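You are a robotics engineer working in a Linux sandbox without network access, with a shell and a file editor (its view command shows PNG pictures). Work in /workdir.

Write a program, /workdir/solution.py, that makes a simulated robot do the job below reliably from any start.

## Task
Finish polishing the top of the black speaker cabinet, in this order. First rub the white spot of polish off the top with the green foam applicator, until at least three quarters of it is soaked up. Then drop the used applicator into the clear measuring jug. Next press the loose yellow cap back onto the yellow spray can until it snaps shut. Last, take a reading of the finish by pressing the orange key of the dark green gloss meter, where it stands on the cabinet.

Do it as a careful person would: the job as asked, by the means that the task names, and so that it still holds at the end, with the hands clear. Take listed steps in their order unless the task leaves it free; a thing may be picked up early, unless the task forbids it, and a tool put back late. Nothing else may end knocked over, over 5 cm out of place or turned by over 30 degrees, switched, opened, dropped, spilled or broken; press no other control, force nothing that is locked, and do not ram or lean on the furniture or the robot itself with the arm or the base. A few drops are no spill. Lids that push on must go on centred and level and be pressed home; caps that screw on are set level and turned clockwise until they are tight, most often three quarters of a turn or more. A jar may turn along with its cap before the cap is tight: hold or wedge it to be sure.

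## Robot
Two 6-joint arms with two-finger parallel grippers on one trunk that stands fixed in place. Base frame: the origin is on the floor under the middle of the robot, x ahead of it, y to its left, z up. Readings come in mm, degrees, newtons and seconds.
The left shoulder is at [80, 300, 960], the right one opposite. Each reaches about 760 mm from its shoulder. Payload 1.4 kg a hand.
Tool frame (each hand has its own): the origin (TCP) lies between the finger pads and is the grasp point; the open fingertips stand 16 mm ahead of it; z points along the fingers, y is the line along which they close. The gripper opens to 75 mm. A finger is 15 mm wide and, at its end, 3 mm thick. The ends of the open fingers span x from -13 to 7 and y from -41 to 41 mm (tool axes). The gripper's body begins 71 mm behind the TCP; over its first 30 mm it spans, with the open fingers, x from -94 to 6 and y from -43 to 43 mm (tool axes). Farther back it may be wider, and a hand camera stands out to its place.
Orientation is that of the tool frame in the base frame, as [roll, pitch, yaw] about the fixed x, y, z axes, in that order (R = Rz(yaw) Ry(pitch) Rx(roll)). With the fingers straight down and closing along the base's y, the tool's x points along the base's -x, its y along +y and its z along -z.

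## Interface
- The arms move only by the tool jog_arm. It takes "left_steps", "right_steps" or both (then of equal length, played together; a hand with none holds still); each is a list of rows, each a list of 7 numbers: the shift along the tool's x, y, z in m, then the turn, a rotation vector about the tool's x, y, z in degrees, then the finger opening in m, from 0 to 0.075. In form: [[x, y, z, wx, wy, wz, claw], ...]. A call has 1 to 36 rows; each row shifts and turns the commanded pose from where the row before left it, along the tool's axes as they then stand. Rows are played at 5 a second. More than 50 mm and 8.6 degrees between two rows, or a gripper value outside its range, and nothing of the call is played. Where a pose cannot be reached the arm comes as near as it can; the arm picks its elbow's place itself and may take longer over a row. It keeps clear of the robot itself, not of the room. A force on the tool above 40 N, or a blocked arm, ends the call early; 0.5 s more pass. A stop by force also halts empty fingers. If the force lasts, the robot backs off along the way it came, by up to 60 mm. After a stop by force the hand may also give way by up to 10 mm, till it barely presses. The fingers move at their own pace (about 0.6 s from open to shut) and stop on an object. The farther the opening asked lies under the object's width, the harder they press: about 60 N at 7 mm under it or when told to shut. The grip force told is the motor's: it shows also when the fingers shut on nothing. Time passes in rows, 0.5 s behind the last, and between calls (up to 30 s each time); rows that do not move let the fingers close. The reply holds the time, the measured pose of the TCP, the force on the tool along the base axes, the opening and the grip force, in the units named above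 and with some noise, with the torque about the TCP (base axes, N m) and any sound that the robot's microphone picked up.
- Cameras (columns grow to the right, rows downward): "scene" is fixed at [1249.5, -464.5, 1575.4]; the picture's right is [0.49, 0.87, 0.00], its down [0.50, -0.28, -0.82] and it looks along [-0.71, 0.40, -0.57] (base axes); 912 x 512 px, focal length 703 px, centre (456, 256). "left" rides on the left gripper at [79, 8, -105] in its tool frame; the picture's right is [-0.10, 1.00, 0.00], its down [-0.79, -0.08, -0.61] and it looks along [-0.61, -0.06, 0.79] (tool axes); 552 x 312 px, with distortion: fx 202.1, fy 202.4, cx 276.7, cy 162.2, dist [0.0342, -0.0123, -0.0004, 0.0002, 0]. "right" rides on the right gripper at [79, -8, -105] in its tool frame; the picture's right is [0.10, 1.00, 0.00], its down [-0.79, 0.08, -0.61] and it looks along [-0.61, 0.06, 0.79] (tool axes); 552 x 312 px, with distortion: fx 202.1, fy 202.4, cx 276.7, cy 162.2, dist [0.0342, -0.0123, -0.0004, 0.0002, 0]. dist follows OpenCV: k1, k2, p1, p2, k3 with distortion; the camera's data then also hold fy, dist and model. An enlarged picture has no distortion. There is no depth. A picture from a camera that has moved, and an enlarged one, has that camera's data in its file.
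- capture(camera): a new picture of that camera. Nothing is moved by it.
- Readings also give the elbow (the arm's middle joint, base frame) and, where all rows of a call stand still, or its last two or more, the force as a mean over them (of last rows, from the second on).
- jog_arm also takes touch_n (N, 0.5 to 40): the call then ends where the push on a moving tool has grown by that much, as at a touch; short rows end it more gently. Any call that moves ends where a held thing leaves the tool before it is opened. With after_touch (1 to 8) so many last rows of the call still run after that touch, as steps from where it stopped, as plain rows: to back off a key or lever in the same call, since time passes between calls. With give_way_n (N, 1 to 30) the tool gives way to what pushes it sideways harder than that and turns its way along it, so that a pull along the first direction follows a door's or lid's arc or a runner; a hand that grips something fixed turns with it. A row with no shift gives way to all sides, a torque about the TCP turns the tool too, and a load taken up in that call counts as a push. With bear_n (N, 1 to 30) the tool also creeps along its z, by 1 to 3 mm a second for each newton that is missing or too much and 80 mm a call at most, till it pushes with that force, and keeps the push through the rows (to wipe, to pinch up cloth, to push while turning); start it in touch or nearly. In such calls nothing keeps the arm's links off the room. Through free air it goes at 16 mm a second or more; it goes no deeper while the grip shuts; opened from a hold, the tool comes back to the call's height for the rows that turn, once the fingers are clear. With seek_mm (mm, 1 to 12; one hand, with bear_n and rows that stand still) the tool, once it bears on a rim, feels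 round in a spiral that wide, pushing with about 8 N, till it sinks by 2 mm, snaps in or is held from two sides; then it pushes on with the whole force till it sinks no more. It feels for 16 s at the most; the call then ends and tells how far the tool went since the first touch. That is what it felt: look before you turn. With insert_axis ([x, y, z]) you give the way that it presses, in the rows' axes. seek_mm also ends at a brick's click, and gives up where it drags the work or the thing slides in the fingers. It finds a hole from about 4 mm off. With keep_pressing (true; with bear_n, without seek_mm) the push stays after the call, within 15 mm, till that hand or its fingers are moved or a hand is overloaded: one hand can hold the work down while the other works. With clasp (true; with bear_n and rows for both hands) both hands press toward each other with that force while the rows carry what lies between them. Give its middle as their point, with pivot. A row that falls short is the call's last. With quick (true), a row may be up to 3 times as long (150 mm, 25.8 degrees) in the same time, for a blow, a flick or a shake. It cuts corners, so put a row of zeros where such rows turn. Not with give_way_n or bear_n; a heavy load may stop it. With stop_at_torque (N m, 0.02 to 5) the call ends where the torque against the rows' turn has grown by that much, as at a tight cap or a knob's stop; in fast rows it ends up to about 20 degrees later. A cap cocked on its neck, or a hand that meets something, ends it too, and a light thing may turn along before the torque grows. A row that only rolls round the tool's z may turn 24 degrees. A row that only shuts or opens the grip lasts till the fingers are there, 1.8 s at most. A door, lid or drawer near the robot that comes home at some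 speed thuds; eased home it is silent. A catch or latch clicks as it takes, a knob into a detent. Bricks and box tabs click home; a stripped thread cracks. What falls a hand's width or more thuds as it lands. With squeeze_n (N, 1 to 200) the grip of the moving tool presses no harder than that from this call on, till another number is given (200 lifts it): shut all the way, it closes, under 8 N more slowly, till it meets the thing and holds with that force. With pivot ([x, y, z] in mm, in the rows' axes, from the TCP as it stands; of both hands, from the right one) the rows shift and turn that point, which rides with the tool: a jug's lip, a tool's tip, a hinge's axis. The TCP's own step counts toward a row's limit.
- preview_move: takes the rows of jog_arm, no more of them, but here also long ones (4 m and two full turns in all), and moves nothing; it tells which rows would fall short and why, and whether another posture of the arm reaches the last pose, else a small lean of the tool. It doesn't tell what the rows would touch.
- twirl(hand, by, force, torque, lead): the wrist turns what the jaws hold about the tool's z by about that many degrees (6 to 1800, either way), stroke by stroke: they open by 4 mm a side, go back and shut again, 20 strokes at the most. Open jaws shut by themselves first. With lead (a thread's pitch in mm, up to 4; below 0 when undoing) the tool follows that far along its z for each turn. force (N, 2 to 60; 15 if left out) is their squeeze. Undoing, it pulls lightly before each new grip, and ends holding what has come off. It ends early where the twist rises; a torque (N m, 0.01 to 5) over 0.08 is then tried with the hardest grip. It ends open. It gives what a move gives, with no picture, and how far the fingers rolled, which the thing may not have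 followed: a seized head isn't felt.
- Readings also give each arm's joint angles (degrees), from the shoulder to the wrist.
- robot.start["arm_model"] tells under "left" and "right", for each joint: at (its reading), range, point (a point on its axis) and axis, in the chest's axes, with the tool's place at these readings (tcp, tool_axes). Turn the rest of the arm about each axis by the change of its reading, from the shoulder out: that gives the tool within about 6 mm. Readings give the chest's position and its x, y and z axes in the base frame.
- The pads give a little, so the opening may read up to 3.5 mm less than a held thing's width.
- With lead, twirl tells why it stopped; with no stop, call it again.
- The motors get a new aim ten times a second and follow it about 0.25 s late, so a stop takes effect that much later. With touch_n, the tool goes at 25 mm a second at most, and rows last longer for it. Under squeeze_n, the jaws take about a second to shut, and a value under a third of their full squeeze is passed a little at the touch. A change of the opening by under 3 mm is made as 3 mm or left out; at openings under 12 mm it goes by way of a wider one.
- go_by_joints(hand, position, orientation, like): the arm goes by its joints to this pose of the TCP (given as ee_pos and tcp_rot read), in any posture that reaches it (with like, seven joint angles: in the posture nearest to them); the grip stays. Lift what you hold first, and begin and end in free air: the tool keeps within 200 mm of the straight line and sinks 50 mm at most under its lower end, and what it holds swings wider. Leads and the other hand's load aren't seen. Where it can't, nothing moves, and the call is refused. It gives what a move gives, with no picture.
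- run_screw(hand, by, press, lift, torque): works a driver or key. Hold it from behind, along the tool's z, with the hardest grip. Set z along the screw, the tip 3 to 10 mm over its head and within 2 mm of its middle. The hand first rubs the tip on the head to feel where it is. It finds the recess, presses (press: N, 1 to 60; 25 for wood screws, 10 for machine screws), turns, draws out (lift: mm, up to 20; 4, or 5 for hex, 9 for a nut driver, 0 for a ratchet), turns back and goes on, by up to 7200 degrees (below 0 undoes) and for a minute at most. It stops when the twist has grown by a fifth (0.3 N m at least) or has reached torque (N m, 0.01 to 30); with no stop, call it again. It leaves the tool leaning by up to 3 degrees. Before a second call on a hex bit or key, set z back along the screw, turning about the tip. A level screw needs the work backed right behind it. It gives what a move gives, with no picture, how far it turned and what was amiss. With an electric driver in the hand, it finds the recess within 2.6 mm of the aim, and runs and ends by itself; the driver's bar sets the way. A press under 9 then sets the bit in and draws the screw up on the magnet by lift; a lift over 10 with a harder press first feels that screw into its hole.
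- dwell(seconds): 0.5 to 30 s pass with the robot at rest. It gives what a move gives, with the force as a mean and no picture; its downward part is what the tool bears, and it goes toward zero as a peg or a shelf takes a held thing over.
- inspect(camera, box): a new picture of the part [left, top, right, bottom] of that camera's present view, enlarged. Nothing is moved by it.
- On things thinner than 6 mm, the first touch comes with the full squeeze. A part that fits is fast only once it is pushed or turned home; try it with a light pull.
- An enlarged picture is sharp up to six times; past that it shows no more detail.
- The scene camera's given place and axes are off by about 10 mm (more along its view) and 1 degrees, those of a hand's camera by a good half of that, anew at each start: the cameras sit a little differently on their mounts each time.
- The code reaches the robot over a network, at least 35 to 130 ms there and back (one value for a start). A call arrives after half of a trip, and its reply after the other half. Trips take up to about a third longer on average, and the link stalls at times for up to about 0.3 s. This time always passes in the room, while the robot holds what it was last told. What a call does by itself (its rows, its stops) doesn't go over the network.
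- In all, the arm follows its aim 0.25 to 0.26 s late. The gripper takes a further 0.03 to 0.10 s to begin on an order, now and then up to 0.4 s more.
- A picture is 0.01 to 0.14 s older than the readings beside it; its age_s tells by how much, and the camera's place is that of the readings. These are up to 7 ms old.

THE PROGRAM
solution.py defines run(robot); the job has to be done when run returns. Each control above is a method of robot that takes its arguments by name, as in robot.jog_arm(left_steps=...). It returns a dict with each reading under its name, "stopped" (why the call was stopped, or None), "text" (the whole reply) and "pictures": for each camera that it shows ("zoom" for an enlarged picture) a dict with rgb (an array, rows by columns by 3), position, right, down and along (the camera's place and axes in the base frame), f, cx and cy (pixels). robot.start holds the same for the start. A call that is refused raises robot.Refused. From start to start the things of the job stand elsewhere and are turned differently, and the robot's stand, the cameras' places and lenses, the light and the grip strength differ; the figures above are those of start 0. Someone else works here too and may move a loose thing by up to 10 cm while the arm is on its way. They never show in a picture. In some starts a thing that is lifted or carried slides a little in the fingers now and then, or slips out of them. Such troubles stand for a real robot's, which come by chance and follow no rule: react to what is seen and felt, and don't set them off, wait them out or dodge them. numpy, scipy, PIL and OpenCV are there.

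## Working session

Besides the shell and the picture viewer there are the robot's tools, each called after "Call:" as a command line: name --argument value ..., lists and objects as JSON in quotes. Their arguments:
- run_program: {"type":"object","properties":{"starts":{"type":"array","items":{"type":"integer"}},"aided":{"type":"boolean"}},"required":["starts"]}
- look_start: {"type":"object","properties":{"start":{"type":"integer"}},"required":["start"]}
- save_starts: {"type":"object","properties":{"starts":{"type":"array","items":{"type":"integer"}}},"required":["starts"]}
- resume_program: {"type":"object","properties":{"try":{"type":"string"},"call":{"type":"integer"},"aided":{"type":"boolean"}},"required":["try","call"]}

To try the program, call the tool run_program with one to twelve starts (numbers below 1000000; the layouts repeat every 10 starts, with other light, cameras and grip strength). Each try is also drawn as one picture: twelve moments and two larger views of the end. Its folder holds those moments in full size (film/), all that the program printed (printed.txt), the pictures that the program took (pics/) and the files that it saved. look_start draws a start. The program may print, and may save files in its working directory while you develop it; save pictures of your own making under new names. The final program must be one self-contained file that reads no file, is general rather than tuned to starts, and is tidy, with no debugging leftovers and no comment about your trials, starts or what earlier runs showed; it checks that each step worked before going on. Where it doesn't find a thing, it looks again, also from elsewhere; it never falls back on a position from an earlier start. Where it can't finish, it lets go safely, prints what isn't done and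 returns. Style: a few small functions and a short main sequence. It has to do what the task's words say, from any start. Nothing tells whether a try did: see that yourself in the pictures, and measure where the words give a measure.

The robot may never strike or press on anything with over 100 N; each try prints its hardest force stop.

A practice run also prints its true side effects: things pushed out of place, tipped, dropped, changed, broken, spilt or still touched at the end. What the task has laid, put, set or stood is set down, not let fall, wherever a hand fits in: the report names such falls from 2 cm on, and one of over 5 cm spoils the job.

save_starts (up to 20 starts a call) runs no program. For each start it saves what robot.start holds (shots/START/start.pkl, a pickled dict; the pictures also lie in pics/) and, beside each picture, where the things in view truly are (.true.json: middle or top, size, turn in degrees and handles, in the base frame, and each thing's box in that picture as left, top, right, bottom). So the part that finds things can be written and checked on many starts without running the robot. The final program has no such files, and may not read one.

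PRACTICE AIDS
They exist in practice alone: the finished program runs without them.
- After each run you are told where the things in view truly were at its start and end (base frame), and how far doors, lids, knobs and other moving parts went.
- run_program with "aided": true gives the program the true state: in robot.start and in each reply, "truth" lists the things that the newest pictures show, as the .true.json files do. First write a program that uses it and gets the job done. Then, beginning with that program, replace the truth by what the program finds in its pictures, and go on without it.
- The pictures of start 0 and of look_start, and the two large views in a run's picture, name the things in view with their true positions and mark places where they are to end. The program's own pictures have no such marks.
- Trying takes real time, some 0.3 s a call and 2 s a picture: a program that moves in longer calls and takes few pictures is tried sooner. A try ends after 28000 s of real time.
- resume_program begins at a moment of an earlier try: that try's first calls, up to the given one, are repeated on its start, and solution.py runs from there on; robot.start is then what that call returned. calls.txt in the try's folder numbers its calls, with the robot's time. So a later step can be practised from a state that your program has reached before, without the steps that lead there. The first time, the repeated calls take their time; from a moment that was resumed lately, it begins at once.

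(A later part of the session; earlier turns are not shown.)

```bash
cd /workdir; ls; wc -l src/*.py solution.py; cat src/a_core.py
```

```text
build.sh
dev
final_023.py
final_025.py
pics
runs
shots
solution.py
src
src_019
start0
   643 src/a_core.py
   133 src/b_find.py
   334 src/c_job.py
  1110 solution.py
  2220 total
"""Wipe the polish off the cabinet, put the applicator in the jug, cap the can, take a gloss reading.

Lengths are in mm, angles in degrees, poses are 4 x 4 matrices. Cameras and arms are not quite where
they are said to be, so their errors are estimated along with the things' places, by fitting the
things' outlines to the pictures.
"""
from contextlib import contextmanager, suppress
from functools import cached_property
from itertools import product

import cv2
import numpy as np
from scipy import ndimage, signal
from scipy.spatial import ConvexHull
from scipy.spatial.transform import Rotation


class Failed(Exception):
    """A step cannot be finished."""


# ---------------------------------------------------------------- geometry

def frame(x=0.0, y=0.0, z=0.0, wx=0.0, wy=0.0, wz=0.0):
    """The pose with this shift and this rotation vector."""
    pose = np.eye(4)
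    pose[:3, :3] = cv2.Rodrigues(np.radians([wx, wy, wz]))[0]
    pose[:3, 3] = x, y, z
    return pose


def between(a, b):
    """The shift and the rotation vector that lead from pose a to pose b, in a's axes."""
    step = np.linalg.solve(a, b)
    return np.r_[step[:3, 3], Rotation.from_matrix(step[:3, :3]).as_rotvec(degrees=True)]


def placed(pose, points):
    return np.asarray(points) @ pose[:3, :3].T + pose[:3, 3]


def pointing(place, heading, tilt, roll=0.0):
    """A tool pose whose fingers point down, tilted outward along the heading."""
    return frame(*place, wz=heading) @ frame(wy=180 - tilt) @ frame(wz=roll)


def line(a, b, step, turn):
    """Poses from a (left out) straight to b, at most this step and this turn apart."""
    move = between(a, b)
    count = int(max(np.linalg.norm(move[:3]) / step, np.linalg.norm(move[3:]) / turn)) + 1
    return [a @ frame(*move * (i + 1) / count) for i in range(count)]


def divided(a, b, step):
    """The way from a to b as short steps, each in the axes that the one before leaves."""
    poses = line(a, b, step, 5)
    return list(map(between, [a] + poses, poses))


def way_length(way):
    return np.linalg.norm(np.diff(np.array(way)[:, :3, 3], axis=0), axis=1).sum()


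def turned(*profile, sides=48):
    """Corners of a round body, from its (radius, height) pairs."""
    angles = np.linspace(0, 2 * np.pi, sides, endpoint=False)
    return np.array([(r * np.cos(a), r * np.sin(a), z) for r, z in profile for a in angles])


def block(length, width, height, corner, edge):
    """Corners of a box with rounded upright corners and bevelled edges."""
    points = turned((corner - edge, 0), (corner, edge), (corner, height - edge), (corner - edge, height), sides=16)
    points = placed(frame(wz=11.25), points)
    return points + np.sign(points) * [length / 2 - corner, width / 2 - corner, 0]


def box(xs, ys, zs):
    return np.array(list(product(xs, ys, zs)), float)


class Solid:
    """A convex body, for finding what it hides and what comes near it."""

    def __init__(self, corners):
        self.corners = np.asarray(corners, float)
        self.faces = np.unique(ConvexHull(self.corners).equations.round(3), axis=0)

    @cached_property
    def points(self):
        a, b = (self.corners[i] for i in np.triu_indices(len(self.corners)))
        cloud = np.vstack([self.corners] + [a + (b - a) * share for share in (0.25, 0.5, 0.75)])
        return cloud[np.unique(cloud // 14, axis=0, return_index=True)[1]]

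    def heights(self, pose, points):
        return (points - pose[:3, 3]) @ (pose[:3, :3] @ self.faces[:, :3].T) + self.faces[:, 3]

    def distance(self, pose, points):
        return self.heights(pose, points).max(axis=-1)

    def hides(self, pose, eye, points, margin):
        start, end = self.heights(pose, eye) - margin, self.heights(pose, points) - margin
        crossing = start / (start - end + 1e-9)
        enter = np.where(start > end, crossing, 0).max(axis=1)
        return enter < np.where(start > end, 1, crossing).min(axis=1).clip(max=1)


# ---------------------------------------------------------------- the things and the hand

CAP_HEIGHT, CAN_SHOULDER, CAP_SEAT, CAN_HEIGHT, KEY_HEIGHT, JUG_HEIGHT = 52, 162, 164, 195, 69, 146
OPEN = 75
FINGERTIP = np.array([(7, 0.3, 16), (7, 3.2, 16), (-4.4, 0.3, 16), (-30, 0.8, -12), (7, 6.5, -2)])
OUTLINES = {
    "applicator": ("green", block(95, 65, 32, 8, 2)),
    "meter": ("teal", block(120, 46, 62, 6, 3)),
    "key": ("orange", turned((10, 62), (10, KEY_HEIGHT - 1), (9, KEY_HEIGHT))),
    "can": ("label", turned((27.3, 4), (27.3, CAN_SHOULDER))),
    "cap": ("yellow", turned((28.2, 0), (28.2, CAP_HEIGHT - 2.5), (26, CAP_HEIGHT))),
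    "fingertip a": ("dark", FINGERTIP + [0, OPEN / 2, 0]),
    "fingertip b": ("dark", (FINGERTIP + [0, OPEN / 2, 0]) * [1, -1, 1]),
}
THINGS, FINGERTIPS = ("applicator", "meter", "key", "can", "cap"), ("fingertip a", "fingertip b")
SOLIDS = {
    "applicator": Solid(box((-47, 47), (-32, 32), (0, 32))),
    "meter": Solid(box((-60, 60), (-23, 23), (0, 62))),
    "key": Solid(turned((10, 62), (10, KEY_HEIGHT), sides=8)),
    "can": Solid(turned((29, 0), (29, CAN_SHOULDER + 5), (9, CAN_HEIGHT), sides=12)),
    "cap": Solid(turned((29, 0), (29, CAP_HEIGHT), sides=12)),
    "jug": Solid(turned((49, 0), (61, JUG_HEIGHT), sides=16)),
}
FINGER = np.vstack([box((-5, 7), (0, 3), (16,)), box((-48, 7), (0, 15), (-31,)), box((-48, 8), (0, 28), (-55,))])
FINGERS = [Solid(FINGER), Solid(FINGER * [1, -1, 1])]
CARRIAGE = box((-94, 8), (-10, 29), (-72, -48))
CARRIAGES = [Solid(CARRIAGE), Solid(CARRIAGE * [1, -1, 1])]
HAND_BODY = [Solid(box((-94, 6), (-45, 45), (-90, -65))), Solid(turned((32, -205), (32, -90), sides=8) - [44, 0, 0])]
CAMERA_STALK = Solid(np.vstack([box((68, 101), (-22, 22), (-132, -100)), box((-15,), (-8, 8), (-128, -114))]))
COLOURS = {  # hue from, hue to, least saturation, least brightness as a share of the room's grey
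    "green": (92, 146, 0.18, 0.17), "teal": (148, 200, 0.18, 0.12),
    "yellow": (39, 66, 0.35, 0.31), "label": (39, 70, 0.35, 0.2), "orange": (16, 38, 0.45, 0.45),
}


def hand_parts(opening):
    """The gripper's solids with their poses in the tool frame."""
    sliding = [(solid, frame(y=sign * opening / 2))
               for pair in (FINGERS, CARRIAGES) for solid, sign in zip(pair, (1, -1))]
    return sliding + [(solid, frame()) for solid in HAND_BODY]


def outline(name, corners, pixels, eye, count=80):
    """Points on a convex thing's outline, in its own axes, and the outward normals in the picture."""
    def around(index, count):
        hull = index[cv2.convexHull(pixels[index].astype(np.float32), returnPoints=False).ravel()]
        ahead = np.roll(hull, -1)
        edge = pixels[ahead] - pixels[hull]
        length = np.linalg.norm(edge, axis=1) + 1e-9
        ends = np.cumsum(length)
        at = (np.arange(count) + 0.5) / count * ends[-1]
        i = np.searchsorted(ends, at)
        back = ((ends[i] - at) / length[i])[:, None]
        return corners[hull[i]] * back + corners[ahead[i]] * (1 - back), edge[i, ::-1] * [1, -1] / length[i, None]

    if name != "can":
        return around(np.arange(len(corners)), count)
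    points, normals = around(np.arange(len(corners)), 2 * count)
    # Only the label's two ends are yellow all round, and the dome hides the far side of its upper edge.
    kept = (points[:, 2] < 12) | (abs(points[:, 2] - (CAN_SHOULDER - 6)) < 5)
    rim, rim_normals = around(np.flatnonzero(corners[:, 2] == CAN_SHOULDER), count)
    near = rim[:, :2] @ eye[:2] > 9 * np.linalg.norm(eye[:2])
    return np.vstack([points[kept], rim[near]]), np.vstack([normals[kept], -rim_normals[near]])


# ---------------------------------------------------------------- pictures

def room_grey(rgb):
    """The colour that the room's light grey has in a camera."""
    pixels = rgb.reshape(-1, 3).astype(np.float32)
    bright = pixels.max(axis=1)
    grey = (bright - pixels.min(axis=1) < 0.16 * bright) & (bright > np.percentile(bright, 60)) & (bright < 250)
    return np.median(pixels[grey], axis=0)


def camera_pose(picture):
    pose = frame(*picture["position"])
    pose[:3, :3] = Rotation.from_matrix(np.column_stack([picture[k] for k in ("right", "down", "along")])).as_matrix()
    return pose


class View:
    """An undistorted picture, scaled so that the room's grey is 1."""

    def __init__(self, camera, picture, grey):
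        self.camera = camera
        self.f, self.centre = picture["f"], np.array([picture["cx"], picture["cy"]])
        self.size = np.array(picture["rgb"].shape[1::-1])
        self.rgb = cv2.GaussianBlur(picture["rgb"].astype(np.float32), (0, 0), 0.7) / grey
        hue, saturation, value = cv2.split(cv2.cvtColor(self.rgb, cv2.COLOR_RGB2HSV))
        self.masks = {name: (hue >= low) & (hue <= high) & (saturation > pale) & (value > dim)
                      for name, (low, high, pale, dim) in COLOURS.items()}
        self.masks["dark"] = (value < 0.5) & (saturation < 0.3)

    def project(self, eye, points):
        local = (points - eye[:3, 3]) @ eye[:3, :3]
        return local[..., :2] / np.maximum(local[..., 2:], 1) * self.f + self.centre

    def holds(self, pixels, border=3):
        return ((pixels > border) & (pixels < self.size - border)).all(axis=-1)

    def at(self, image, pixels):
        """The image's values at these pixels, blended between neighbours."""
        flat = (pixels - 0.5).astype(np.float32).reshape(-1, pixels.shape[-2], 2)
        values = cv2.remap(image.astype(np.float32), flat, None, cv2.INTER_LINEAR, borderMode=cv2.BORDER_REPLICATE)
        return values.reshape(pixels.shape[:-1] + image.shape[2:])

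    def match(self, colour, pixels, band):
        """The share of an outline's points that have the colour on their inner side only."""
        inner, outer = (np.rint(pixels + sign * band - 0.5).clip(0, self.size - 1).astype(int) for sign in (-1, 1))
        inner, outer = (self.masks[colour][side[..., 1], side[..., 0]] for side in (inner, outer))
        return (inner & ~outer & self.holds(pixels)).mean(axis=-1)

    def shifted(self, colour, pixels, normals, reach):
        """How far along each normal an outline lies when shifted as a whole; nan if it matches nowhere."""
        span = np.linspace(-reach, reach, 31)
        shifts = box(span, span, (0,))[:, :2]
        score = self.match(colour, pixels + shifts[:, None], normals * (1.5 + reach / 15))
        best = np.argmax(score - 0.15 * np.linalg.norm(shifts, axis=1) / reach)
        return normals @ shifts[best] + (0 if score[best] > 0.4 else np.nan)

    def edges(self, colour, pixels, normals, reach):
        """How far along each normal the colour ends, in pixels; nan where it doesn't within reach."""
        steps = np.arange(-int(reach.max()) - 5, int(reach.max()) + 6)
        rays = pixels[:, None] + normals[:, None] * steps[:, None]
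        drop = ndimage.correlate1d(self.at(self.masks[colour], rays), np.array([1, 1, 1, 0, -1, -1, -1]) / 3)
        drop[abs(steps) > reach[:, None]] = 0
        best = np.argmax(drop - 0.25 * abs(steps) / reach[:, None], axis=1)
        change = np.gradient(self.at(self.rgb, rays), axis=1)
        weight = (change ** 2).sum(axis=2) * (abs(steps - steps[best, None]) <= 2) + 1e-12
        return np.where(drop[np.arange(len(best)), best] > 0.6, weight @ steps / weight.sum(axis=1), np.nan)


# ---------------------------------------------------------------- the estimate

STANDING, NUDGED, IN_HAND = (40, 40, 0.3, 0.2, 0.2, 20), (2.5, 2.5, 0.1, 0.1, 0.1, 2), (3, 3, 3, 4, 4, 4)
SPREADS = {
    "scene camera": (8, 8, 12, 0.8, 0.8, 0.8), "top": (0.01, 0.01, 25, 0.01, 0.01, 0.01),
    **{side + part: spread for side in ("left", "right") for part, spread in (
        ("", (3, 3, 4, 0.5, 0.5, 0.5)), (" joints", (1, 1.8, 1.8, 2, 2, 2.2)), (" camera", (3, 3, 6, 0.4, 0.4, 0.4)))},
    **{name: STANDING for name in THINGS + ("jug",)},
}
ROW = {name: i for i, name in enumerate(SPREADS)}


class World:
    """A tree of poses. Each has a parent, a nominal pose in it and an estimated error of six numbers."""

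    def __init__(self, robot):
        self.robot, self.heard = robot, ""
        self.errors = np.zeros((len(SPREADS), 6))
        self.covariance = np.diag(np.square(np.ravel(list(SPREADS.values()))))
        self.start = robot.start["pictures"]
        self.grey = {camera: room_grey(picture["rgb"]) for camera, picture in self.start.items()}
        self.nodes = {"scene camera": (None, camera_pose(self.start["scene"])), "top": (None, frame(z=750))}
        self.arms = {side: Arm(self, side) for side in ("left", "right")}
        self.note(robot.start)
        for side in self.arms:
            self.nodes[side + " camera"] = side, np.linalg.solve(self.nodes[side][1], camera_pose(self.start[side]))

    def call(self, control, **arguments):
        try:
            reply = getattr(self.robot, control)(**arguments)
        except self.robot.Refused as refusal:
            raise Failed(f"{control} was refused ({refusal})") from refusal
        self.heard += "".join(row for row in reply["text"].splitlines() if row.startswith("heard"))
        return reply

    def note(self, reply):
        """Take in the arms' readings. The farther an arm went, the less its last correction counts."""
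        for side, arm in self.arms.items():
            arm.read(reply)
            if side in self.nodes:
                move = between(self.nodes[side][1], arm.reading)
                way = np.linalg.norm(move[:3]) + 4 * np.linalg.norm(move[3:])
                self.loosen(side, np.sqrt(way / 200) * np.array([1.5, 1.5, 1.5, 0.35, 0.35, 0.35]))
            self.nodes[side] = None, arm.reading

    def loosen(self, name, spread):
        rows = np.arange(6) + 6 * ROW[name]
        self.covariance[rows, rows] += np.square(spread)

    def put(self, name, pose, parent, spread):
        """Start a thing's estimate afresh, at this pose on the top or in a hand."""
        self.nodes[name] = parent, np.linalg.solve(self.pose(parent), pose)
        rows = np.arange(6) + 6 * ROW[name]
        self.errors[ROW[name]] = self.covariance[rows] = self.covariance[:, rows] = 0
        self.loosen(name, spread)

    def copy(self):
        return self.errors.copy(), self.covariance.copy(), dict(self.nodes)

    def restore(self, copy):
        self.errors, self.covariance, self.nodes = copy

    def pose(self, name, errors=None):
        errors = self.errors if errors is None else errors
        parent, nominal = self.nodes[name]
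        if name in self.arms:
            return nominal @ frame(*errors[ROW[name]] + self.arms[name].jacobian @ errors[ROW[name + " joints"]])
        pose = nominal @ frame(*errors[ROW[name]])
        return pose if parent is None else self.pose(parent, errors) @ pose

    def place(self, name):
        return self.pose(name)[:3, 3]

    @property
    def top(self):
< truncated lines 332-388 >
...     weighted @ gaps - stiffness @ (self.errors.ravel() - prior))
            self.errors += step.reshape(-1, 6)
        self.covariance = np.linalg.inv(stiffness + weighted @ slopes)

    def compare(self, view, name, narrowing):
        """The gaps between an outline and the picture's edges, and how they change with the errors."""
        node, camera = name if name in THINGS else view.camera, view.camera + " camera"
        points, normals, share = self.marks(view, name, self.pose(node))
        slopes = np.zeros((len(points), self.errors.size))
        if share < 0.1:
            return slopes[:0], np.zeros(0), np.zeros(0), np.zeros(0)

        def pixels(errors):
            return view.project(self.pose(camera, errors), placed(self.pose(node, errors), points))

        now = pixels(self.errors)
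        for row, column in product(self.chain(node) | self.chain(camera), range(6)):
            errors = self.errors.copy()
            errors[row, column] += 0.01
            slopes[:, 6 * row + column] = ((pixels(errors) - now) * normals).sum(axis=1) / 0.01
        scale = view.f / np.linalg.norm(placed(self.pose(node), points) - self.place(camera), axis=1)
        noise = 0.3 + 0.25 * scale
        spread = np.sqrt(((slopes @ self.covariance) * slopes).sum(axis=1))
        reach = np.maximum(np.minimum(3 * spread, 40 * scale + 15) * narrowing, 2 + scale)
        if narrowing == 1:
            gaps = view.shifted(OUTLINES[name][0], now, normals, reach.max())
        else:
            gaps = view.edges(OUTLINES[name][0], now, normals, reach)
        met = ~np.isnan(gaps)
        return slopes[met], gaps[met], noise[met], np.maximum(reach / 3, 1.5 * noise)[met]

    def chain(self, name):
        """The rows of the errors that a pose depends on."""
        if name is None:
            return set()
        return {ROW[name], ROW.get(name + " joints", ROW[name])} | self.chain(self.nodes[name][0])

    def support(self, view, name):
        """The share of a thing's outline that should show in the view, and the share that is found there."""
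        pose = self.pose(name if name in THINGS else view.camera)
        points, normals, share = self.marks(view, name, pose)
        if share < 0.1:
            return 0, 0
        eye, points = self.pose(view.camera + " camera"), placed(pose, points)
        reach = 1.5 + 1.5 * view.f / np.linalg.norm(points - eye[:3, 3], axis=1)
        gaps = view.edges(OUTLINES[name][0], view.project(eye, points), normals, reach)
        return share, share * np.mean(~np.isnan(gaps))

    def search(self, view, name):
        """The best match for a thing standing anywhere: the share of its outline found, and its pose."""
        colour, corners = OUTLINES[name]
        level = self.place(name)[2] if name in self.nodes else self.top
        eye, mask = self.pose(view.camera + " camera"), view.masks[colour]
        rows, columns = np.nonzero(cv2.erode(mask.astype(np.uint8), np.ones((3, 3))))
        rays = np.c_[(np.c_[columns, rows] - view.centre) / view.f, np.ones(len(rows))] @ eye[:3, :3].T
        depth = (level + corners[:, 2].mean() - eye[2, 3]) / np.minimum(rays[:, 2], -1e-3)
        feet = eye[:2, 3] + rays[:, :2] * depth[:, None]
        within_reach = (feet[:, 0] > 150) & (np.hypot(*feet.T) < 1000)
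        cells, counts = np.unique(feet[within_reach] // 48, axis=0, return_counts=True)
        yaws = range(-90, 90, 6 if name in ("applicator", "meter") else 180)
        shifts = box(np.arange(-24, 24, 3), np.arange(-24, 24, 3), (0,))
        others = [self.place(other) for other in (["meter"] if name == "key" else set(THINGS) - {name, "key"})
                  if other in self.nodes and self.nodes[other][0] == "top"]
        best = 0, None
        for cell, yaw in product(cells[np.argsort(-counts)[:14]], yaws):
            pose = frame(*(cell + 0.5) * 48, level, wz=yaw)
            points, normals = outline(name, corners, view.project(eye, placed(pose, corners)),
                                      np.linalg.solve(pose, eye)[:3, 3], 40)
            pixels = view.project(eye, placed(pose, points) + shifts[:, None])
            band = normals * (1 + 2.5 * view.f / np.linalg.norm(pose[:3, 3] - eye[:3, 3]))
            score = view.match(colour, pixels, band)
            for other in others:
                score[(np.linalg.norm(pose[:3, 3] + shifts - other, axis=1) < 45) != (name == "key")] = 0
            if score.max() > best[0]:
                score[self.hidden(view.camera, placed(pose, corners.mean(axis=0)) + shifts, but=(name,))] = 0
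            if score.max() > best[0]:
                best = score.max(), frame(*shifts[score.argmax()]) @ pose
        return best


# ---------------------------------------------------------------- the arms

LEVER = np.array([1, 1, 1, 4, 4, 4])  # a degree counts as much as 4 mm
FRICTION = np.array([0.15, 0.45, 0.4, 0.18, 0.2, 0.15])  # how far each joint trails its command
STIFFNESS = np.array([85, 85, 85, 12, 12, 12]) * 1000 * np.radians(1) ** 2  # N m per radian, brought to mm and degrees


def joint_turn(jacobian, step, damping=0.005):
    """The joints' turns that make this step of the tool. Damping shortens the parts that need large turns."""
    weighted = jacobian.T * LEVER ** 2
    return np.linalg.solve(weighted @ jacobian + damping * np.eye(6), weighted @ step)


class Arm:
    def __init__(self, world, side):
        self.world, self.side = world, side
        model, moving = world.robot.start["arm_model"][side], [0, 1, 3, 4, 5, 6]
        chest = np.array(world.robot.start["chest position"])
        self.home, self.limits, axes, pivots = (np.array(model[k])[moving] for k in ("at", "range", "axis", "point"))
        self.axes, self.pivots = axes / np.linalg.norm(axes, axis=1, keepdims=True), pivots + chest
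        self.tool = frame(*model["tcp"] + chest)
        self.tool[:3, :3] = Rotation.from_matrix(np.transpose(model["tool_axes"])).as_matrix()
        self.grip, self.lag, self.taken_from, self.way_back = OPEN, np.zeros(6), None, [self.tool]

    def read(self, reply):
        self.reading = frame(*reply[self.side + "_ee_pos"])
        self.reading[:3, :3] = Rotation.from_euler("xyz", reply[self.side + "_tcp_rot"], degrees=True).as_matrix()
        self.joints = np.delete(reply[self.side + "_joint angles"], 2)
        self.opening, self.force = reply[self.side + "_gripper_width"], np.array(reply[self.side + "_wrist_force"])
        self.jacobian = self.forward(self.joints)[1]

    @property
    def pose(self):
        return self.world.pose(self.side)

    @property
    def load(self):
        """The name of the thing in the hand, if there is one."""
        nodes = self.world.nodes
        return next((name for name in THINGS if name in nodes and nodes[name][0] == self.side), None)

    def forward(self, joints):
        """The tool's pose, its change with each joint in its own axes, and the joints' places."""
        link, axes, pivots = np.eye(4), [], []
        for axis, pivot, angle in zip(self.axes, self.pivots, joints - self.home):
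            axes.append(link[:3, :3] @ axis)
            pivots.append(placed(link, pivot))
            turn = frame(*pivot, *axis * angle)
            turn[:3, 3] -= turn[:3, :3] @ pivot
            link = link @ turn
        tool, axes, pivots = link @ self.tool, np.array(axes), np.array(pivots)
        swing = np.radians(np.cross(axes, tool[:3, 3] - pivots))
        return tool, np.hstack([swing @ tool[:3, :3], axes @ tool[:3, :3]]).T, pivots

    def solve(self, goal, joints):
        """The joint angles that reach the goal with some reserve, and the joints' places; else None."""
        low, high = self.limits[:, 0] + [4, 4, 18, 4, 4, 4], self.limits[:, 1] - 4
        for _ in range(12):
            tool, jacobian, pivots = self.forward(joints)
            miss = between(tool, goal)
            if np.linalg.norm(miss * LEVER) < 1.5:
                return joints, pivots
            step = joint_turn(jacobian, miss)
            joints = np.clip(joints + step / max(1, abs(step).max() / 30), low, high)
        return None

    def as_read(self, goal):
        """What the readings will say when the tool truly is at the goal."""
        joints, _ = self.solve(goal, self.joints) or (self.joints, None)
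        errors = self.world.errors
        error = errors[ROW[self.side]] + self.forward(joints)[1] @ errors[ROW[self.side + " joints"]]
        return goal @ np.linalg.inv(frame(*error))

    def room(self, way, touching=(), opening=None, loaded=True, enough=-np.inf):
        """The least distance between arm and things along these poses. A stretched elbow counts as little room."""
        world, joints, least = self.world, self.joints, 30
        parts = hand_parts(self.opening if opening is None else opening) + [(CAMERA_STALK, frame())]
        if loaded and self.load:
            parts.append((SOLIDS[self.load], np.linalg.solve(self.pose, world.pose(self.load))))
        hand = np.vstack([placed(pose, solid.points) for solid, pose in parts])
        things = [(SOLIDS[name], world.pose(name)) for name in SOLIDS
                  if name in world.nodes and name not in (*touching, self.load)]
        for pose in way[:1] + [pose for a, b in zip(way, way[1:]) for pose in line(a, b, 18, 8)]:
            solution = self.solve(pose, joints)
            if solution is None:
                return -100
            joints, pivots = solution
            points, links = placed(pose, hand), np.linspace(pivots[2], pivots[3], 7)
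            least = min([least, joints[2] - 22] + [solid.distance(at, points).min() for solid, at in things]
                        + [solid.distance(at, links).min() - 45 for solid, at in things])
            if "top" not in touching:
                least = min(least, points[:, 2].min() - world.top)
            if least <= enough:
                break
        return least

    def send(self, steps, **options):
        """Shift and turn the commanded pose by these steps, in the tool's axes."""
        rows = [[*(step[:3] / 1000).tolist(), *step[3:].tolist(), self.grip / 1000] for step in steps]
        for first in range(0, len(rows), 36):
            reply = self.world.call("jog_arm", **{self.side + "_steps": rows[first:first + 36]}, **options)
            self.world.note(reply)
            if reply["stopped"]:
                raise Failed(f"the {self.side} arm was stopped ({reply['stopped']})")

    def play(self, poses):
        """Run through these poses. A joint that reverses is sent farther by as much as it trails."""
        poses, steps, joints = [self.as_read(pose) for pose in poses], [], self.joints
        for a, b in zip([self.reading] + poses, poses):
            for step in divided(a, b, 20):
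                jacobian = self.forward(joints)[1]
                turn = joint_turn(jacobian, step)
                lag = np.where(abs(turn) > 0.25, np.sign(turn) * FRICTION, self.lag)
                steps.append(step + jacobian @ (lag - self.lag))
                joints, self.lag = joints + turn, lag
        self.send(steps)

    def settle(self, goal, within=1.3):
        """Go straight to the goal and work off what friction leaves of the way."""
        self.play(line(self.pose, goal, 10, 3))
        for _ in range(8):
            miss, before = between(self.pose, goal), self.reading
            if np.linalg.norm(miss) < within:
                break
            step = 0.8 * self.jacobian @ joint_turn(self.jacobian, miss, 3) / max(1, np.linalg.norm(miss) / 12)
            self.send([step])
            unmade = joint_turn(self.jacobian, step - between(before, self.reading))
            self.lag = np.clip(self.lag + unmade, -1.5 * FRICTION, 1.5 * FRICTION)

    def set_grip(self, opening, **options):
        self.grip = opening
        self.send(np.zeros((2, 6)), **options)

    @contextmanager
    def pressing(self, forces, enough=lambda: False):
        """Push straight down with each of these forces in turn, till it is enough, and ease off afterwards.

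        The joints are springs, so the command leads by what they yield; the tool's place and attitude are held.
        """
        start, aim, borne = self.pose, self.reading, 0
        for force in forces:
            down = np.r_[-self.pose[2, :3], 0, 0, 0]
            miss = between(self.pose, start)
            step = 0.6 * (miss - down * (down @ miss)).clip(-4, 4)
            step += self.jacobian @ (self.jacobian.T @ down / STIFFNESS) * (force - borne)
            self.send([step / 2] * 2)
            aim, borne = aim @ frame(*step), force
            if enough():
                break
        lead = between(self.reading, aim)
        yield
        self.send(divided(frame(*lead), frame(), 12))

    def climbs(self, pose, level, needed):
        """The ways up from a pose that have the needed room, each with its room and its bend toward the shoulder."""
        inward = self.pivots[0, :2] - pose[:2, 3]
        bends = [(0, 0), *product((60, 130), (0, 0.6))]
        for up, (back, share) in product({0, 40, 80, 140, 200, max(level, 0), max(level + 30, 0)}, bends):
            way = [pose, frame(z=share * up) @ pose, frame(*inward / np.linalg.norm(inward) * back, up) @ pose]
            room = self.room(way, enough=needed)
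            if room > needed:
                yield way, room, back

    def travel(self, goal):
        """Go to the goal by a short way that keeps clear of everything, and with a load keeps over the cabinet."""
        start = self.pose
        rise, wanted = goal[2, 3] - start[2, 3], min(22, self.room([start]) - 2, self.room([goal]) - 2)
        best, most = None, min(3, wanted - 3)
        ways = [(up + down[::-1], min(room_up, room_down), max(back_up, back_down) * bool(self.load))
                for (up, room_up, back_up), (down, room_down, back_down)
                in product(self.climbs(start, rise, most), self.climbs(goal, -rise, most))]
        for way, room, _ in sorted(ways, key=lambda entry: (entry[2], way_length(entry[0]))):
            if room > most and (room := min(room, self.room(way[2:4], enough=most))) > most:
                best, most = way, room
            if best and most >= wanted:
                break
        if best is None:
            raise Failed(f"the {self.side} arm finds no clear way")
        self.follow(best)
        self.way_back = best[:2:-1]

    def follow(self, way):
        for last, pose in zip(way, way[1:]):
            if not np.allclose(last, pose):
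                self.way_back = [last]
                self.play(line(self.pose, pose, 60, 15))

    def retreat(self):
        """Rise out of the work and, if it is still clear, go back up the way that the hand came down."""
        risen = frame(z=max(0, self.way_back[0][2, 3] - self.pose[2, 3])) @ self.pose
        clear = self.room([risen] + self.way_back) > min(3, self.room([risen]) - 3)
        self.follow([self.pose, risen] + (self.way_back if clear else []))
        self.way_back = [self.pose]
```

```bash
cd /workdir; cat src/b_find.py
```

```text
# ---------------------------------------------------------------- finding things

def map_grid(middle, half, pitch):
    xs, ys = (np.arange(m - h, m + h, pitch) for m, h in zip(middle, half))
    return np.dstack(np.meshgrid(xs, ys, indexing="ij"))


WORK_AREA = map_grid((550, 100), (300, 600), 1.5)


def level_map(world, view, grid, height):
    """The view as a map of the level plane at this height over the top, and where that map is valid."""
    points = np.dstack([grid, np.full(grid.shape[:2], world.top + height)])
    pixels, coarse = view.project(world.pose(view.camera + " camera"), points), points[::4, ::4]
    hidden = world.hidden(view.camera, coarse.reshape(-1, 3)).reshape(coarse.shape[:2])
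    hidden = cv2.resize(hidden.astype(np.float32), grid.shape[1::-1]) > 0
    return view.at(view.rgb, pixels), view.holds(pixels) & ~hidden


def ring_match(rgb, valid, radius):
    """For each pixel, how well the edges around it follow a circle of this radius."""
    slope = cv2.Sobel(rgb, -1, 1, 0) / 8 + 1j * cv2.Sobel(rgb, -1, 0, 1) / 8
    grain, energy = (ndimage.gaussian_filter(part.sum(axis=2), 0.7) for part in (slope ** 2, abs(slope) ** 2))
    span = np.arange(-int(radius) - 4, int(radius) + 5)
    offset = span + 1j * span[:, None]
    ring = np.exp(-(abs(offset) - radius) ** 2 / 2)
    kernel = ring / ring.sum() * np.exp(-2j * np.angle(offset))
    return signal.fftconvolve(valid * grain / (energy + 0.012 ** 2), kernel, mode="same").real


def locate_jug(world, views):
    """Says whether the clear jug shows, as two rings: its rim over its foot. Where it is expected, less will do."""
    known = "jug" in world.nodes
    grid = map_grid(world.place("jug"), (190, 190), 1.5) if known else WORK_AREA
    scores = [sum(weight * ring_match(*level_map(world, view, grid, height), radius / 1.5)
                  for radius, height, weight in ((59, JUG_HEIGHT - 1, 0.65), (47.5, 3, 0.35))) for view in views]
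    scores = [ndimage.gaussian_filter(ndimage.maximum_filter(score, 3), 1) for score in scores]
    expected = np.linalg.norm(grid - (world.place("jug")[:2] if known else np.inf), axis=2) < 8
    total = sum(score.clip(0) ** 2 for score in scores) * np.where(expected, 1.4, 1)
    best = np.unravel_index(total.argmax(), total.shape)
    seen = max(score[best] for score in scores) > (0.24 if expected[best] else 0.33)
    if seen:
        world.put("jug", frame(*grid[best], world.top), "top", NUDGED)
    return seen


def green_in_jug(world, views):
    """The most green that a view shows in the jug's mouth, in square mm. What lies behind its wall looks paler."""
    grid = map_grid(world.place("jug"), (55, 55), 1.5)
    mouth = np.linalg.norm(grid - world.place("jug")[:2], axis=2) < 55
    maps = [level_map(world, view, grid, JUG_HEIGHT) for view in views]
    greens = [valid & (rgb[..., 1] > 1.25 * rgb[..., ::2].max(axis=2)) for rgb, valid in maps]
    return max(np.sum(mouth & green) for green in greens) * 1.5 ** 2


def whiteness(world, view, grid):
    """How white the top is at these places; nan where the view doesn't show it."""
    rgb, valid = level_map(world, view, grid, 0.5)
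    return np.where(valid, rgb.min(axis=2), np.nan)


def locate_spot(world, views):
    """The places that the white spot covers, or None. Unlike glare, it is white in every view that shows it."""
    maps = np.array([whiteness(world, view, WORK_AREA) for view in views])
    white = np.where(np.isfinite(maps).sum(axis=0) > 1, np.fmin.reduce(maps), 0.4)
    among = cv2.convexHull(world.corners(*SOLIDS)[:, :2].astype(np.float32))
    labels, _ = ndimage.label(ndimage.binary_opening(white > 0.55, iterations=2))
    best, most = None, 0.3
    for label in np.flatnonzero(abs(np.bincount(labels.ravel()) * 1.5 ** 2 - 2000) < 1650):
        spot = labels == label
        away = ndimage.distance_transform_edt(~spot)
        contrast = np.median(white[spot]) - np.percentile(white[(away > 3) & (away < 7)], 85)
        outside = -cv2.pointPolygonTest(among, WORK_AREA[spot].mean(axis=0).tolist(), True)
        if contrast > most and outside < 60 and np.ptp(WORK_AREA[spot], axis=0).max() < 80:
            best, most = WORK_AREA[spot], contrast
    return best


def polish_left(world, spot):
    """How much whiter the spot is than the top around it, from 0 to 1, in the view with the least glare on it."""
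    grid = map_grid(spot.mean(axis=0), (45, 45), 1.5)
    away = np.linalg.norm(grid[:, :, None] - spot, axis=-1).min(axis=-1)
    least = 1
    for camera in ("scene", *world.arms):
        white = whiteness(world, world.view(camera, np.c_[spot, np.full(len(spot), world.top)], 30), grid)
        top = np.percentile(white[(away > 4) & (away < 9)], 40)
        if top < 0.5 and np.isfinite(white[away < 9]).all():
            least = min(least, (white[away < 1.5].clip(top, 1).mean() - top) / (1 - top))
    return least


def agreement(world, views, name):
    """How much of a thing's outline is found, of what the views should show; nan if they show too little."""
    share, found = np.sum([world.support(view, name) for view in views], axis=0)
    return found / share if share > 0.25 else np.nan


def locate(world, views):
    """Update all estimates, searching for whatever isn't where it was. Returns the things seen."""
    loose = [name for name in THINGS if name not in world.nodes or world.nodes[name][0] not in SOLIDS]
    known, before = [name for name in loose if name in world.nodes], world.copy()
    world.fit(views, known)
    doubted = {name: agreement(world, views, name) if name in known else 0 for name in loose}
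    doubted = {name: agreed for name, agreed in doubted.items() if agreed < 0.6}
    if doubted:
        world.restore(before)
        world.fit(views, [name for name in known if name not in doubted])
    for name, agreed in doubted.items():
        before = world.copy()
        if name in known and world.nodes[name][0] != "top":
            world.loosen(name, (10, 10, 10, 12, 12, 12))
        else:
            score, pose = max((world.search(view, name) for view in views), key=lambda found: found[0])
            if score > 0.4:
                world.put(name, pose, "top", STANDING)
        if name in world.nodes:
            world.fit(views, [name])
            if not agreement(world, views, name) > max(0.5, agreed - 0.05):
                world.restore(before)
    seen = {name for name in loose if name in world.nodes and agreement(world, views, name) > 0.5}
    return seen | {"jug"} if locate_jug(world, views) else seen


def look(world, *cameras, close=()):
    """Update the estimates from new pictures, with enlarged ones of the things named in close."""
    close = [name for name in close if name in world.nodes]
    for name in close:
        world.loosen(name, NUDGED if world.nodes[name][0] == "top" else IN_HAND)
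    views = [world.view("scene", world.corners(*SOLIDS), 90)] + [world.view(camera) for camera in cameras]
    views += [world.view(camera, world.corners(*close)) for camera in ("scene", *cameras) if close]
    return locate(world, views), views
```

```bash
cd /workdir; cat src/c_job.py
```

```text
# ---------------------------------------------------------------- looking round and picking up

AHEAD = np.array([480, 0, 0])  # from a shoulder to the middle of its arm's reach


def bearing(arm, place):
    """The heading from the arm's shoulder to a place."""
    x, y = place[:2] - arm.pivots[0, :2]
    return np.degrees(np.arctan2(y, x))


def nearer(world, place):
    return min(world.arms.values(), key=lambda arm: np.linalg.norm(arm.pivots[0, :2] - place[:2]))


def hand_for(world, place):
    """The arm that holds something already, else the one nearer to the place."""
    return next((arm for arm in world.arms.values() if arm.load), nearer(world, place))


def attitude(pose):
    """The heading and the tilt of a tool pose."""
    return np.degrees(np.arctan2(-pose[0, 1], pose[1, 1])), np.degrees(np.arctan2(-pose[2, 0], -pose[2, 2]))


def backed(pose, up, back):
    return frame(z=up) @ pose @ frame(z=-back)


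def choose(arm, ways, what, wanted, **options):
    """The first of these ways that has the wanted room, else the one with the most."""
    best, most = None, -3
    for way in ways:
        room = arm.room(way, enough=most, **options)
        if room > most:
            best, most = way, room
        if most >= wanted:
            break
    if best is None:
        raise Failed(f"the {arm.side} arm has no room to {what}")
    return best


def stand_back(world, arm, place, turn=0, back=170):
    """Bring a hand to where it is clear of everything and its camera overlooks this place."""
    heading = bearing(arm, place) + turn
    foot = frame(*place[:2], world.top, wz=heading)
    poses = [[pointing(placed(foot, (ahead - back, 0, up)), heading, tilt)]
             for up, ahead, tilt in product((250, 290), (0, 50, -50, 100, -100), (25, 35))]
    arm.travel(choose(arm, poses, "stand back", 28)[0])


def overlook(world, turn):
    """Bring each hand to where it overlooks the things on its side. One with a load stays over the cabinet."""
    for arm in sorted(world.arms.values(), key=lambda arm: bool(arm.load)):
        if arm.load:
            stand_back(world, arm, (world.place("meter") + world.place("jug")) / 2, turn, back=0)
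        else:
            places = [world.place(name) for name in SOLIDS if name in world.nodes]
            places = [place for place in places if nearer(world, place) is arm] or [arm.pivots[0] + AHEAD]
            stand_back(world, arm, np.mean(places, axis=0), turn)


def survey(world):
    """Find the things and the spot, and tune the estimates of the cameras and arms on them."""
    locate(world, [world.view("scene")])
    look(world, *world.arms)
    for arm in world.arms.values():
        arm.play([backed(arm.pose, max(0, world.top + 240 - arm.pose[2, 3]), 0)])
    for turn in (0, 20, -20):
        overlook(world, turn)
        for arm in world.arms.values():
            tips = placed(arm.pose, np.vstack([OUTLINES[tip][1] for tip in FINGERTIPS]))
            world.fit([world.view(arm.side, tips)], FINGERTIPS)
        seen, views = look(world, *world.arms)
        spot = locate_spot(world, views) if seen == set(SOLIDS) else None
        if spot is not None:
            return spot
    raise Failed("not everything could be found")


def see(world, arm, *names):
    """Update the estimates of these things from close by."""
    unseen = set(names) - look(world, arm.side, close=names)[0]
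    if unseen:
        raise Failed(f"the {unseen.pop()} is not to be seen")


def close_in(world, arm, name, way):
    """Go along a way that ends at a thing, looking before each leg. Returns the end, corrected by what was seen."""
    relative = [np.linalg.solve(world.pose(name), pose) for pose in way]
    arm.travel(way[0])
    for here, there in zip(relative, relative[1:]):
        see(world, arm, name)
        if np.linalg.norm(between(arm.pose, world.pose(name) @ here)) > 20:
            raise Failed(f"the {name} is not where it was")
        goal = world.pose(name) @ there
        arm.settle(goal, 2)
    return goal


def holds(world, arm):
    """Whether the load is still between the fingers; if it has slipped out, it has to be found again."""
    if arm.load and arm.opening < 20:
        del world.nodes[arm.load]
    return bool(arm.load)


def take(world, arm, name, approaches, squeeze, wanted):
    """Pick a thing up, unless it is in the hand already, and see how it sits there."""
    if not holds(world, arm):
        arm.set_grip(OPEN)
        if name not in world.nodes:
            see(world, arm, name)
        way = choose(arm, approaches(world, arm), f"take the {name}", wanted, touching=(name, "top"))
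        grasp = close_in(world, arm, name, way)
        arm.set_grip(0, squeeze_n=squeeze)
        arm.taken_from = world.pose(name)
        world.put(name, arm.taken_from, arm.side, IN_HAND)
        arm.play([grasp @ np.linalg.solve(way[-1], pose) for pose in way[-2::-1]])
    if not holds(world, arm):
        raise Failed(f"the {name} is not in the hand")
    see(world, arm, name)


# ---------------------------------------------------------------- the four steps

def ways_to_applicator(world, arm):
    """Ways to a grasp across its width, leaning aside more and more in case something stands close."""
    pose = world.pose("applicator")
    lengthwise = np.degrees(np.arctan2(pose[1, 0], pose[0, 0]))
    heading = lengthwise - 180 * round((lengthwise - bearing(arm, pose[:3, 3])) / 180)
    for tilt, lean, shift in product((45, 35, 25), (0, 4, -4, 8, -8, 13, -13), (0, -12, 12)):
        leaning = frame(*pose[:3, 3], wz=heading) @ frame(shift, 0, 21 + abs(lean) / 2, wx=lean)
        grasp = leaning @ pointing((0, 0, 0), 0, tilt)
        yield [backed(grasp, 35, 55), backed(grasp, 12, 25), grasp]


def wipe_spot(world, spot):
    arm = hand_for(world, (spot.mean(axis=0) + world.place("jug")[:2]) / 2)
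    take(world, arm, "applicator", ways_to_applicator, squeeze=9, wanted=7)
    heading, tilt = attitude(arm.pose)
    offset = np.linalg.solve(frame(*arm.pose[:3, 3], wz=heading), world.pose("applicator"))[:3, 3]
    oval = np.array([(22 * np.sin(a), 17 * np.cos(a), 0) for a in np.linspace(0, 2 * np.pi, 13)])
    middle = frame(*spot.mean(axis=0), world.top, wz=heading)
    ways = ([middle @ frame(wz=turn) @ pointing(size * point - offset, 0, tilt + more) for point in oval]
            for more, size, turn in product((0, 10), (1, 0.6), (0, 15, -15, 30, -30, 50, -50)))
    way = choose(arm, ways, "rub the spot", 8, touching=("top",))
    arm.travel(backed(way[0], 35, 0))
    arm.settle(way[0], 4)
    with arm.pressing((2, 3.5, 4.5), lambda: arm.pose[2, 3] < world.top + 20):
        sunk = frame(z=arm.pose[2, 3] - way[0][2, 3])
        arm.play([sunk @ pose for pose in way[1:]] * 10)
    arm.play([backed(way[0], 50, 0)])
    for up, back in ((70, 35), (50, 70), (80, 70)):
        arm.travel(backed(way[0], up, back))
        look(world, arm.side)
        if polish_left(world, spot) < 0.08:
            return
    raise Failed("too much polish is left")


def drop_poses(world, arm):
    """Tool poses that hold the applicator end down, close over the jug's mouth, the best first."""
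    jug, held = world.place("jug"), np.linalg.solve(arm.pose, world.pose("applicator"))
    hand = np.vstack([placed(pose, solid.corners) for solid, pose in hand_parts(OPEN)])
    ranked = []
    for turn, tilt, roll in product(range(-80, 81, 20), range(30, 101, 10), range(-180, 180, 20)):
        pose = pointing((0, 0, 0), bearing(arm, jug) + turn, tilt, roll)
        slant, middle = np.degrees(np.arccos(abs((pose @ held)[2, 0]))), placed(pose @ held, (0, 0, 16))
        up = JUG_HEIGHT + 10 - placed(pose, hand)[:, 2].min()
        if slant < 48:
            cost = up + middle[2] + 1.5 * slant + np.linalg.norm(between(arm.pose, pose)[3:]) / 4
            ranked.append((cost, frame(*jug + [*-middle[:2], up]) @ pose))
    return [pose for _, pose in sorted(ranked, key=lambda entry: entry[0])]


def release_over_jug(world, arm):
    ways = ([backed(pose, 60, 0), pose] for pose in drop_poses(world, arm))
    above, pose = choose(arm, ways, "reach over the jug", 8, opening=OPEN, loaded=False)
    arm.travel(above)
    see(world, arm, "applicator", "jug")
    middle = placed(pose @ np.linalg.solve(arm.pose, world.pose("applicator")), (0, 0, 16))
    miss = world.place("jug")[:2] - middle[:2]
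    if np.linalg.norm(miss) > 25:
        raise Failed("the jug is not where it was")
    arm.settle(frame(*miss) @ pose, 3)
    arm.set_grip(OPEN)
    del world.nodes["applicator"]
    arm.play([above])


def lies_in_jug(world, arm):
    """Look into the jug from several sides, till the applicator shows there."""
    world.put("applicator", world.pose("jug") @ frame(-16, 0, 52, wy=90), "jug", NUDGED)
    for turn in (0, 25, -25):
        stand_back(world, arm, world.place("jug"), turn, back=40)
        if green_in_jug(world, look(world, arm.side, close=["jug"])[1]) > 300:
            return True
    del world.nodes["applicator"]
    return False


def drop_applicator(world):
    arm = hand_for(world, world.place("jug"))
    if "applicator" in world.nodes and world.nodes["applicator"][0] != "jug":
        take(world, arm, "applicator", ways_to_applicator, squeeze=9, wanted=7)
        release_over_jug(world, arm)
    if not lies_in_jug(world, arm):
        raise Failed("the applicator is not in the jug")
    stand_back(world, arm, world.place("jug"))


def ways_to_cap(world, arm):
    """Ways down to a grasp, turned aside more and more, as the can may stand close."""
    place = world.place("cap") + [0, 0, 33]
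    entries = ((80, 0), (55, 35), (55, -35))
    for (up, aside), turn, tilt in product(entries, sorted(range(-66, 67, 3), key=abs), (36, 44, 32, 28, 24, 20)):
        grasp = pointing(place, bearing(arm, place) + turn, tilt)
        yield [backed(grasp, up, abs(aside) / 3) @ frame(y=aside), backed(grasp, 42, 0), grasp]


def over_can(world, arm, height, heading):
    """The tool pose that holds the cap level, with its rim at this height on the can's axis."""
    grip = np.linalg.solve(world.pose("cap"), arm.pose)
    return frame(*world.place("can") + [0, 0, height], wz=heading - attitude(grip)[0]) @ grip


def set_on_can(world, arm):
    """Lower the cap over the nozzle in stages, centring it on the can before each."""
    headings = bearing(arm, world.place("can")) + np.array([0, 15, -15, 30, -30])
    ways = ([over_can(world, arm, height, heading) for height in (CAN_HEIGHT + 25, CAP_SEAT)] for heading in headings)
    above = choose(arm, ways, "reach over the can", 16, touching=("can",))[0]
    heading = attitude(above)[0]
    arm.travel(above)
    for height in (CAN_HEIGHT + 6, CAN_HEIGHT - 12, CAP_SEAT + 2):
        see(world, arm, "cap", "can")
        goal = over_can(world, arm, height, heading)
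        if np.linalg.norm((goal - arm.pose)[:2, 3]) > (25 if height > CAN_HEIGHT else 10):
            raise Failed("the cap is not over the can")
        arm.settle(goal)


def cap_can(world):
    arm = hand_for(world, world.place("can"))
    take(world, arm, "cap", ways_to_cap, squeeze=18, wanted=16)
    world.heard = ""
    set_on_can(world, arm)
    arm.set_grip(0, squeeze_n=45)
    with suppress(Failed), arm.pressing(range(2, 33, 2), lambda: "snap" in world.heard):
        pass
    if "snap" not in world.heard:
        raise Failed("the cap did not snap shut")
    world.put("cap", frame(*world.place("can") + [0, 0, CAP_SEAT]), "top", NUDGED)
    world.put("can", world.pose("can"), "cap", NUDGED)
    arm.set_grip(OPEN)
    with suppress(Failed):
        arm.play([backed(arm.pose, 55, 30)])


def take_reading(world):
    arm = nearer(world, world.place("key"))
    key = world.place("key") + [0, 0, KEY_HEIGHT]
    pokes = (pointing(key, bearing(arm, key) + turn, tilt) @ frame(-7, 0, -16)
             for turn, tilt in product(sorted(range(-66, 67, 6), key=abs), (36, 44, 52, 28)))
    ways = ([backed(poke, 50, 10), backed(poke, 15, 0), backed(poke, 1, 0)] for poke in pokes)
    way = choose(arm, ways, "reach the key", 16, touching=("key", "meter"), opening=0)
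    arm.set_grip(0, squeeze_n=20)
    world.heard = ""
    close_in(world, arm, "key", way)
    with arm.pressing(np.arange(1.5, 11, 1.5), lambda: "click" in world.heard), arm.pressing([2]):
        world.note(world.call("dwell", seconds=0.5))
    arm.play([way[0]])
    if "click" not in world.heard:
        raise Failed("the key did not click")
    stand_back(world, arm, key)


# ---------------------------------------------------------------- the job

def withdraw(world):
    """Let things come to rest, feel what is still held, and bring the hands up."""
    world.note(world.call("dwell", seconds=1.5))
    for arm in world.arms.values():
        holds(world, arm)
        arm.retreat()


def persist(step, world):
    """Do a step. When something goes wrong, look at everything from elsewhere and begin the step again."""
    for turn in (None, 0, 20, -20, 10, -10, 30, -30):
        try:
            if turn is not None:
                withdraw(world)
                overlook(world, turn)
                look(world, *world.arms)
            return step(world)
        except Failed as failure:
            print("Setback:", failure)
            reason = failure
    raise reason


def let_go(world, arm):
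    """Set any load down where it was taken from, and bring the hand clear."""
    if arm.load:
        name = arm.load
        home = arm.taken_from @ np.linalg.solve(world.pose(name), arm.pose)
        arm.travel(backed(home, 35, 0))
        arm.settle(home)
        arm.set_grip(OPEN)
        world.put(name, arm.taken_from, "top", NUDGED)
        arm.play([backed(home, 50, 30)])
    stand_back(world, arm, arm.pivots[0] + AHEAD)


def run(robot):
    world = World(robot)
    left_to_do = ["wipe off the polish", "drop the applicator into the jug", "cap the can", "take the reading"]
    try:
        spot = persist(survey, world)
        for step in (lambda world: wipe_spot(world, spot), drop_applicator, cap_can, take_reading):
            persist(step, world)
            left_to_do.pop(0)
        print("All four steps are done.")
    except Failed as failure:
        print(f"Stopped, as {failure}. Not done: {'; '.join(left_to_do)}.")
        with suppress(Failed):
            withdraw(world)
        for arm in world.arms.values():
            with suppress(Failed):
                let_go(world, arm)
```

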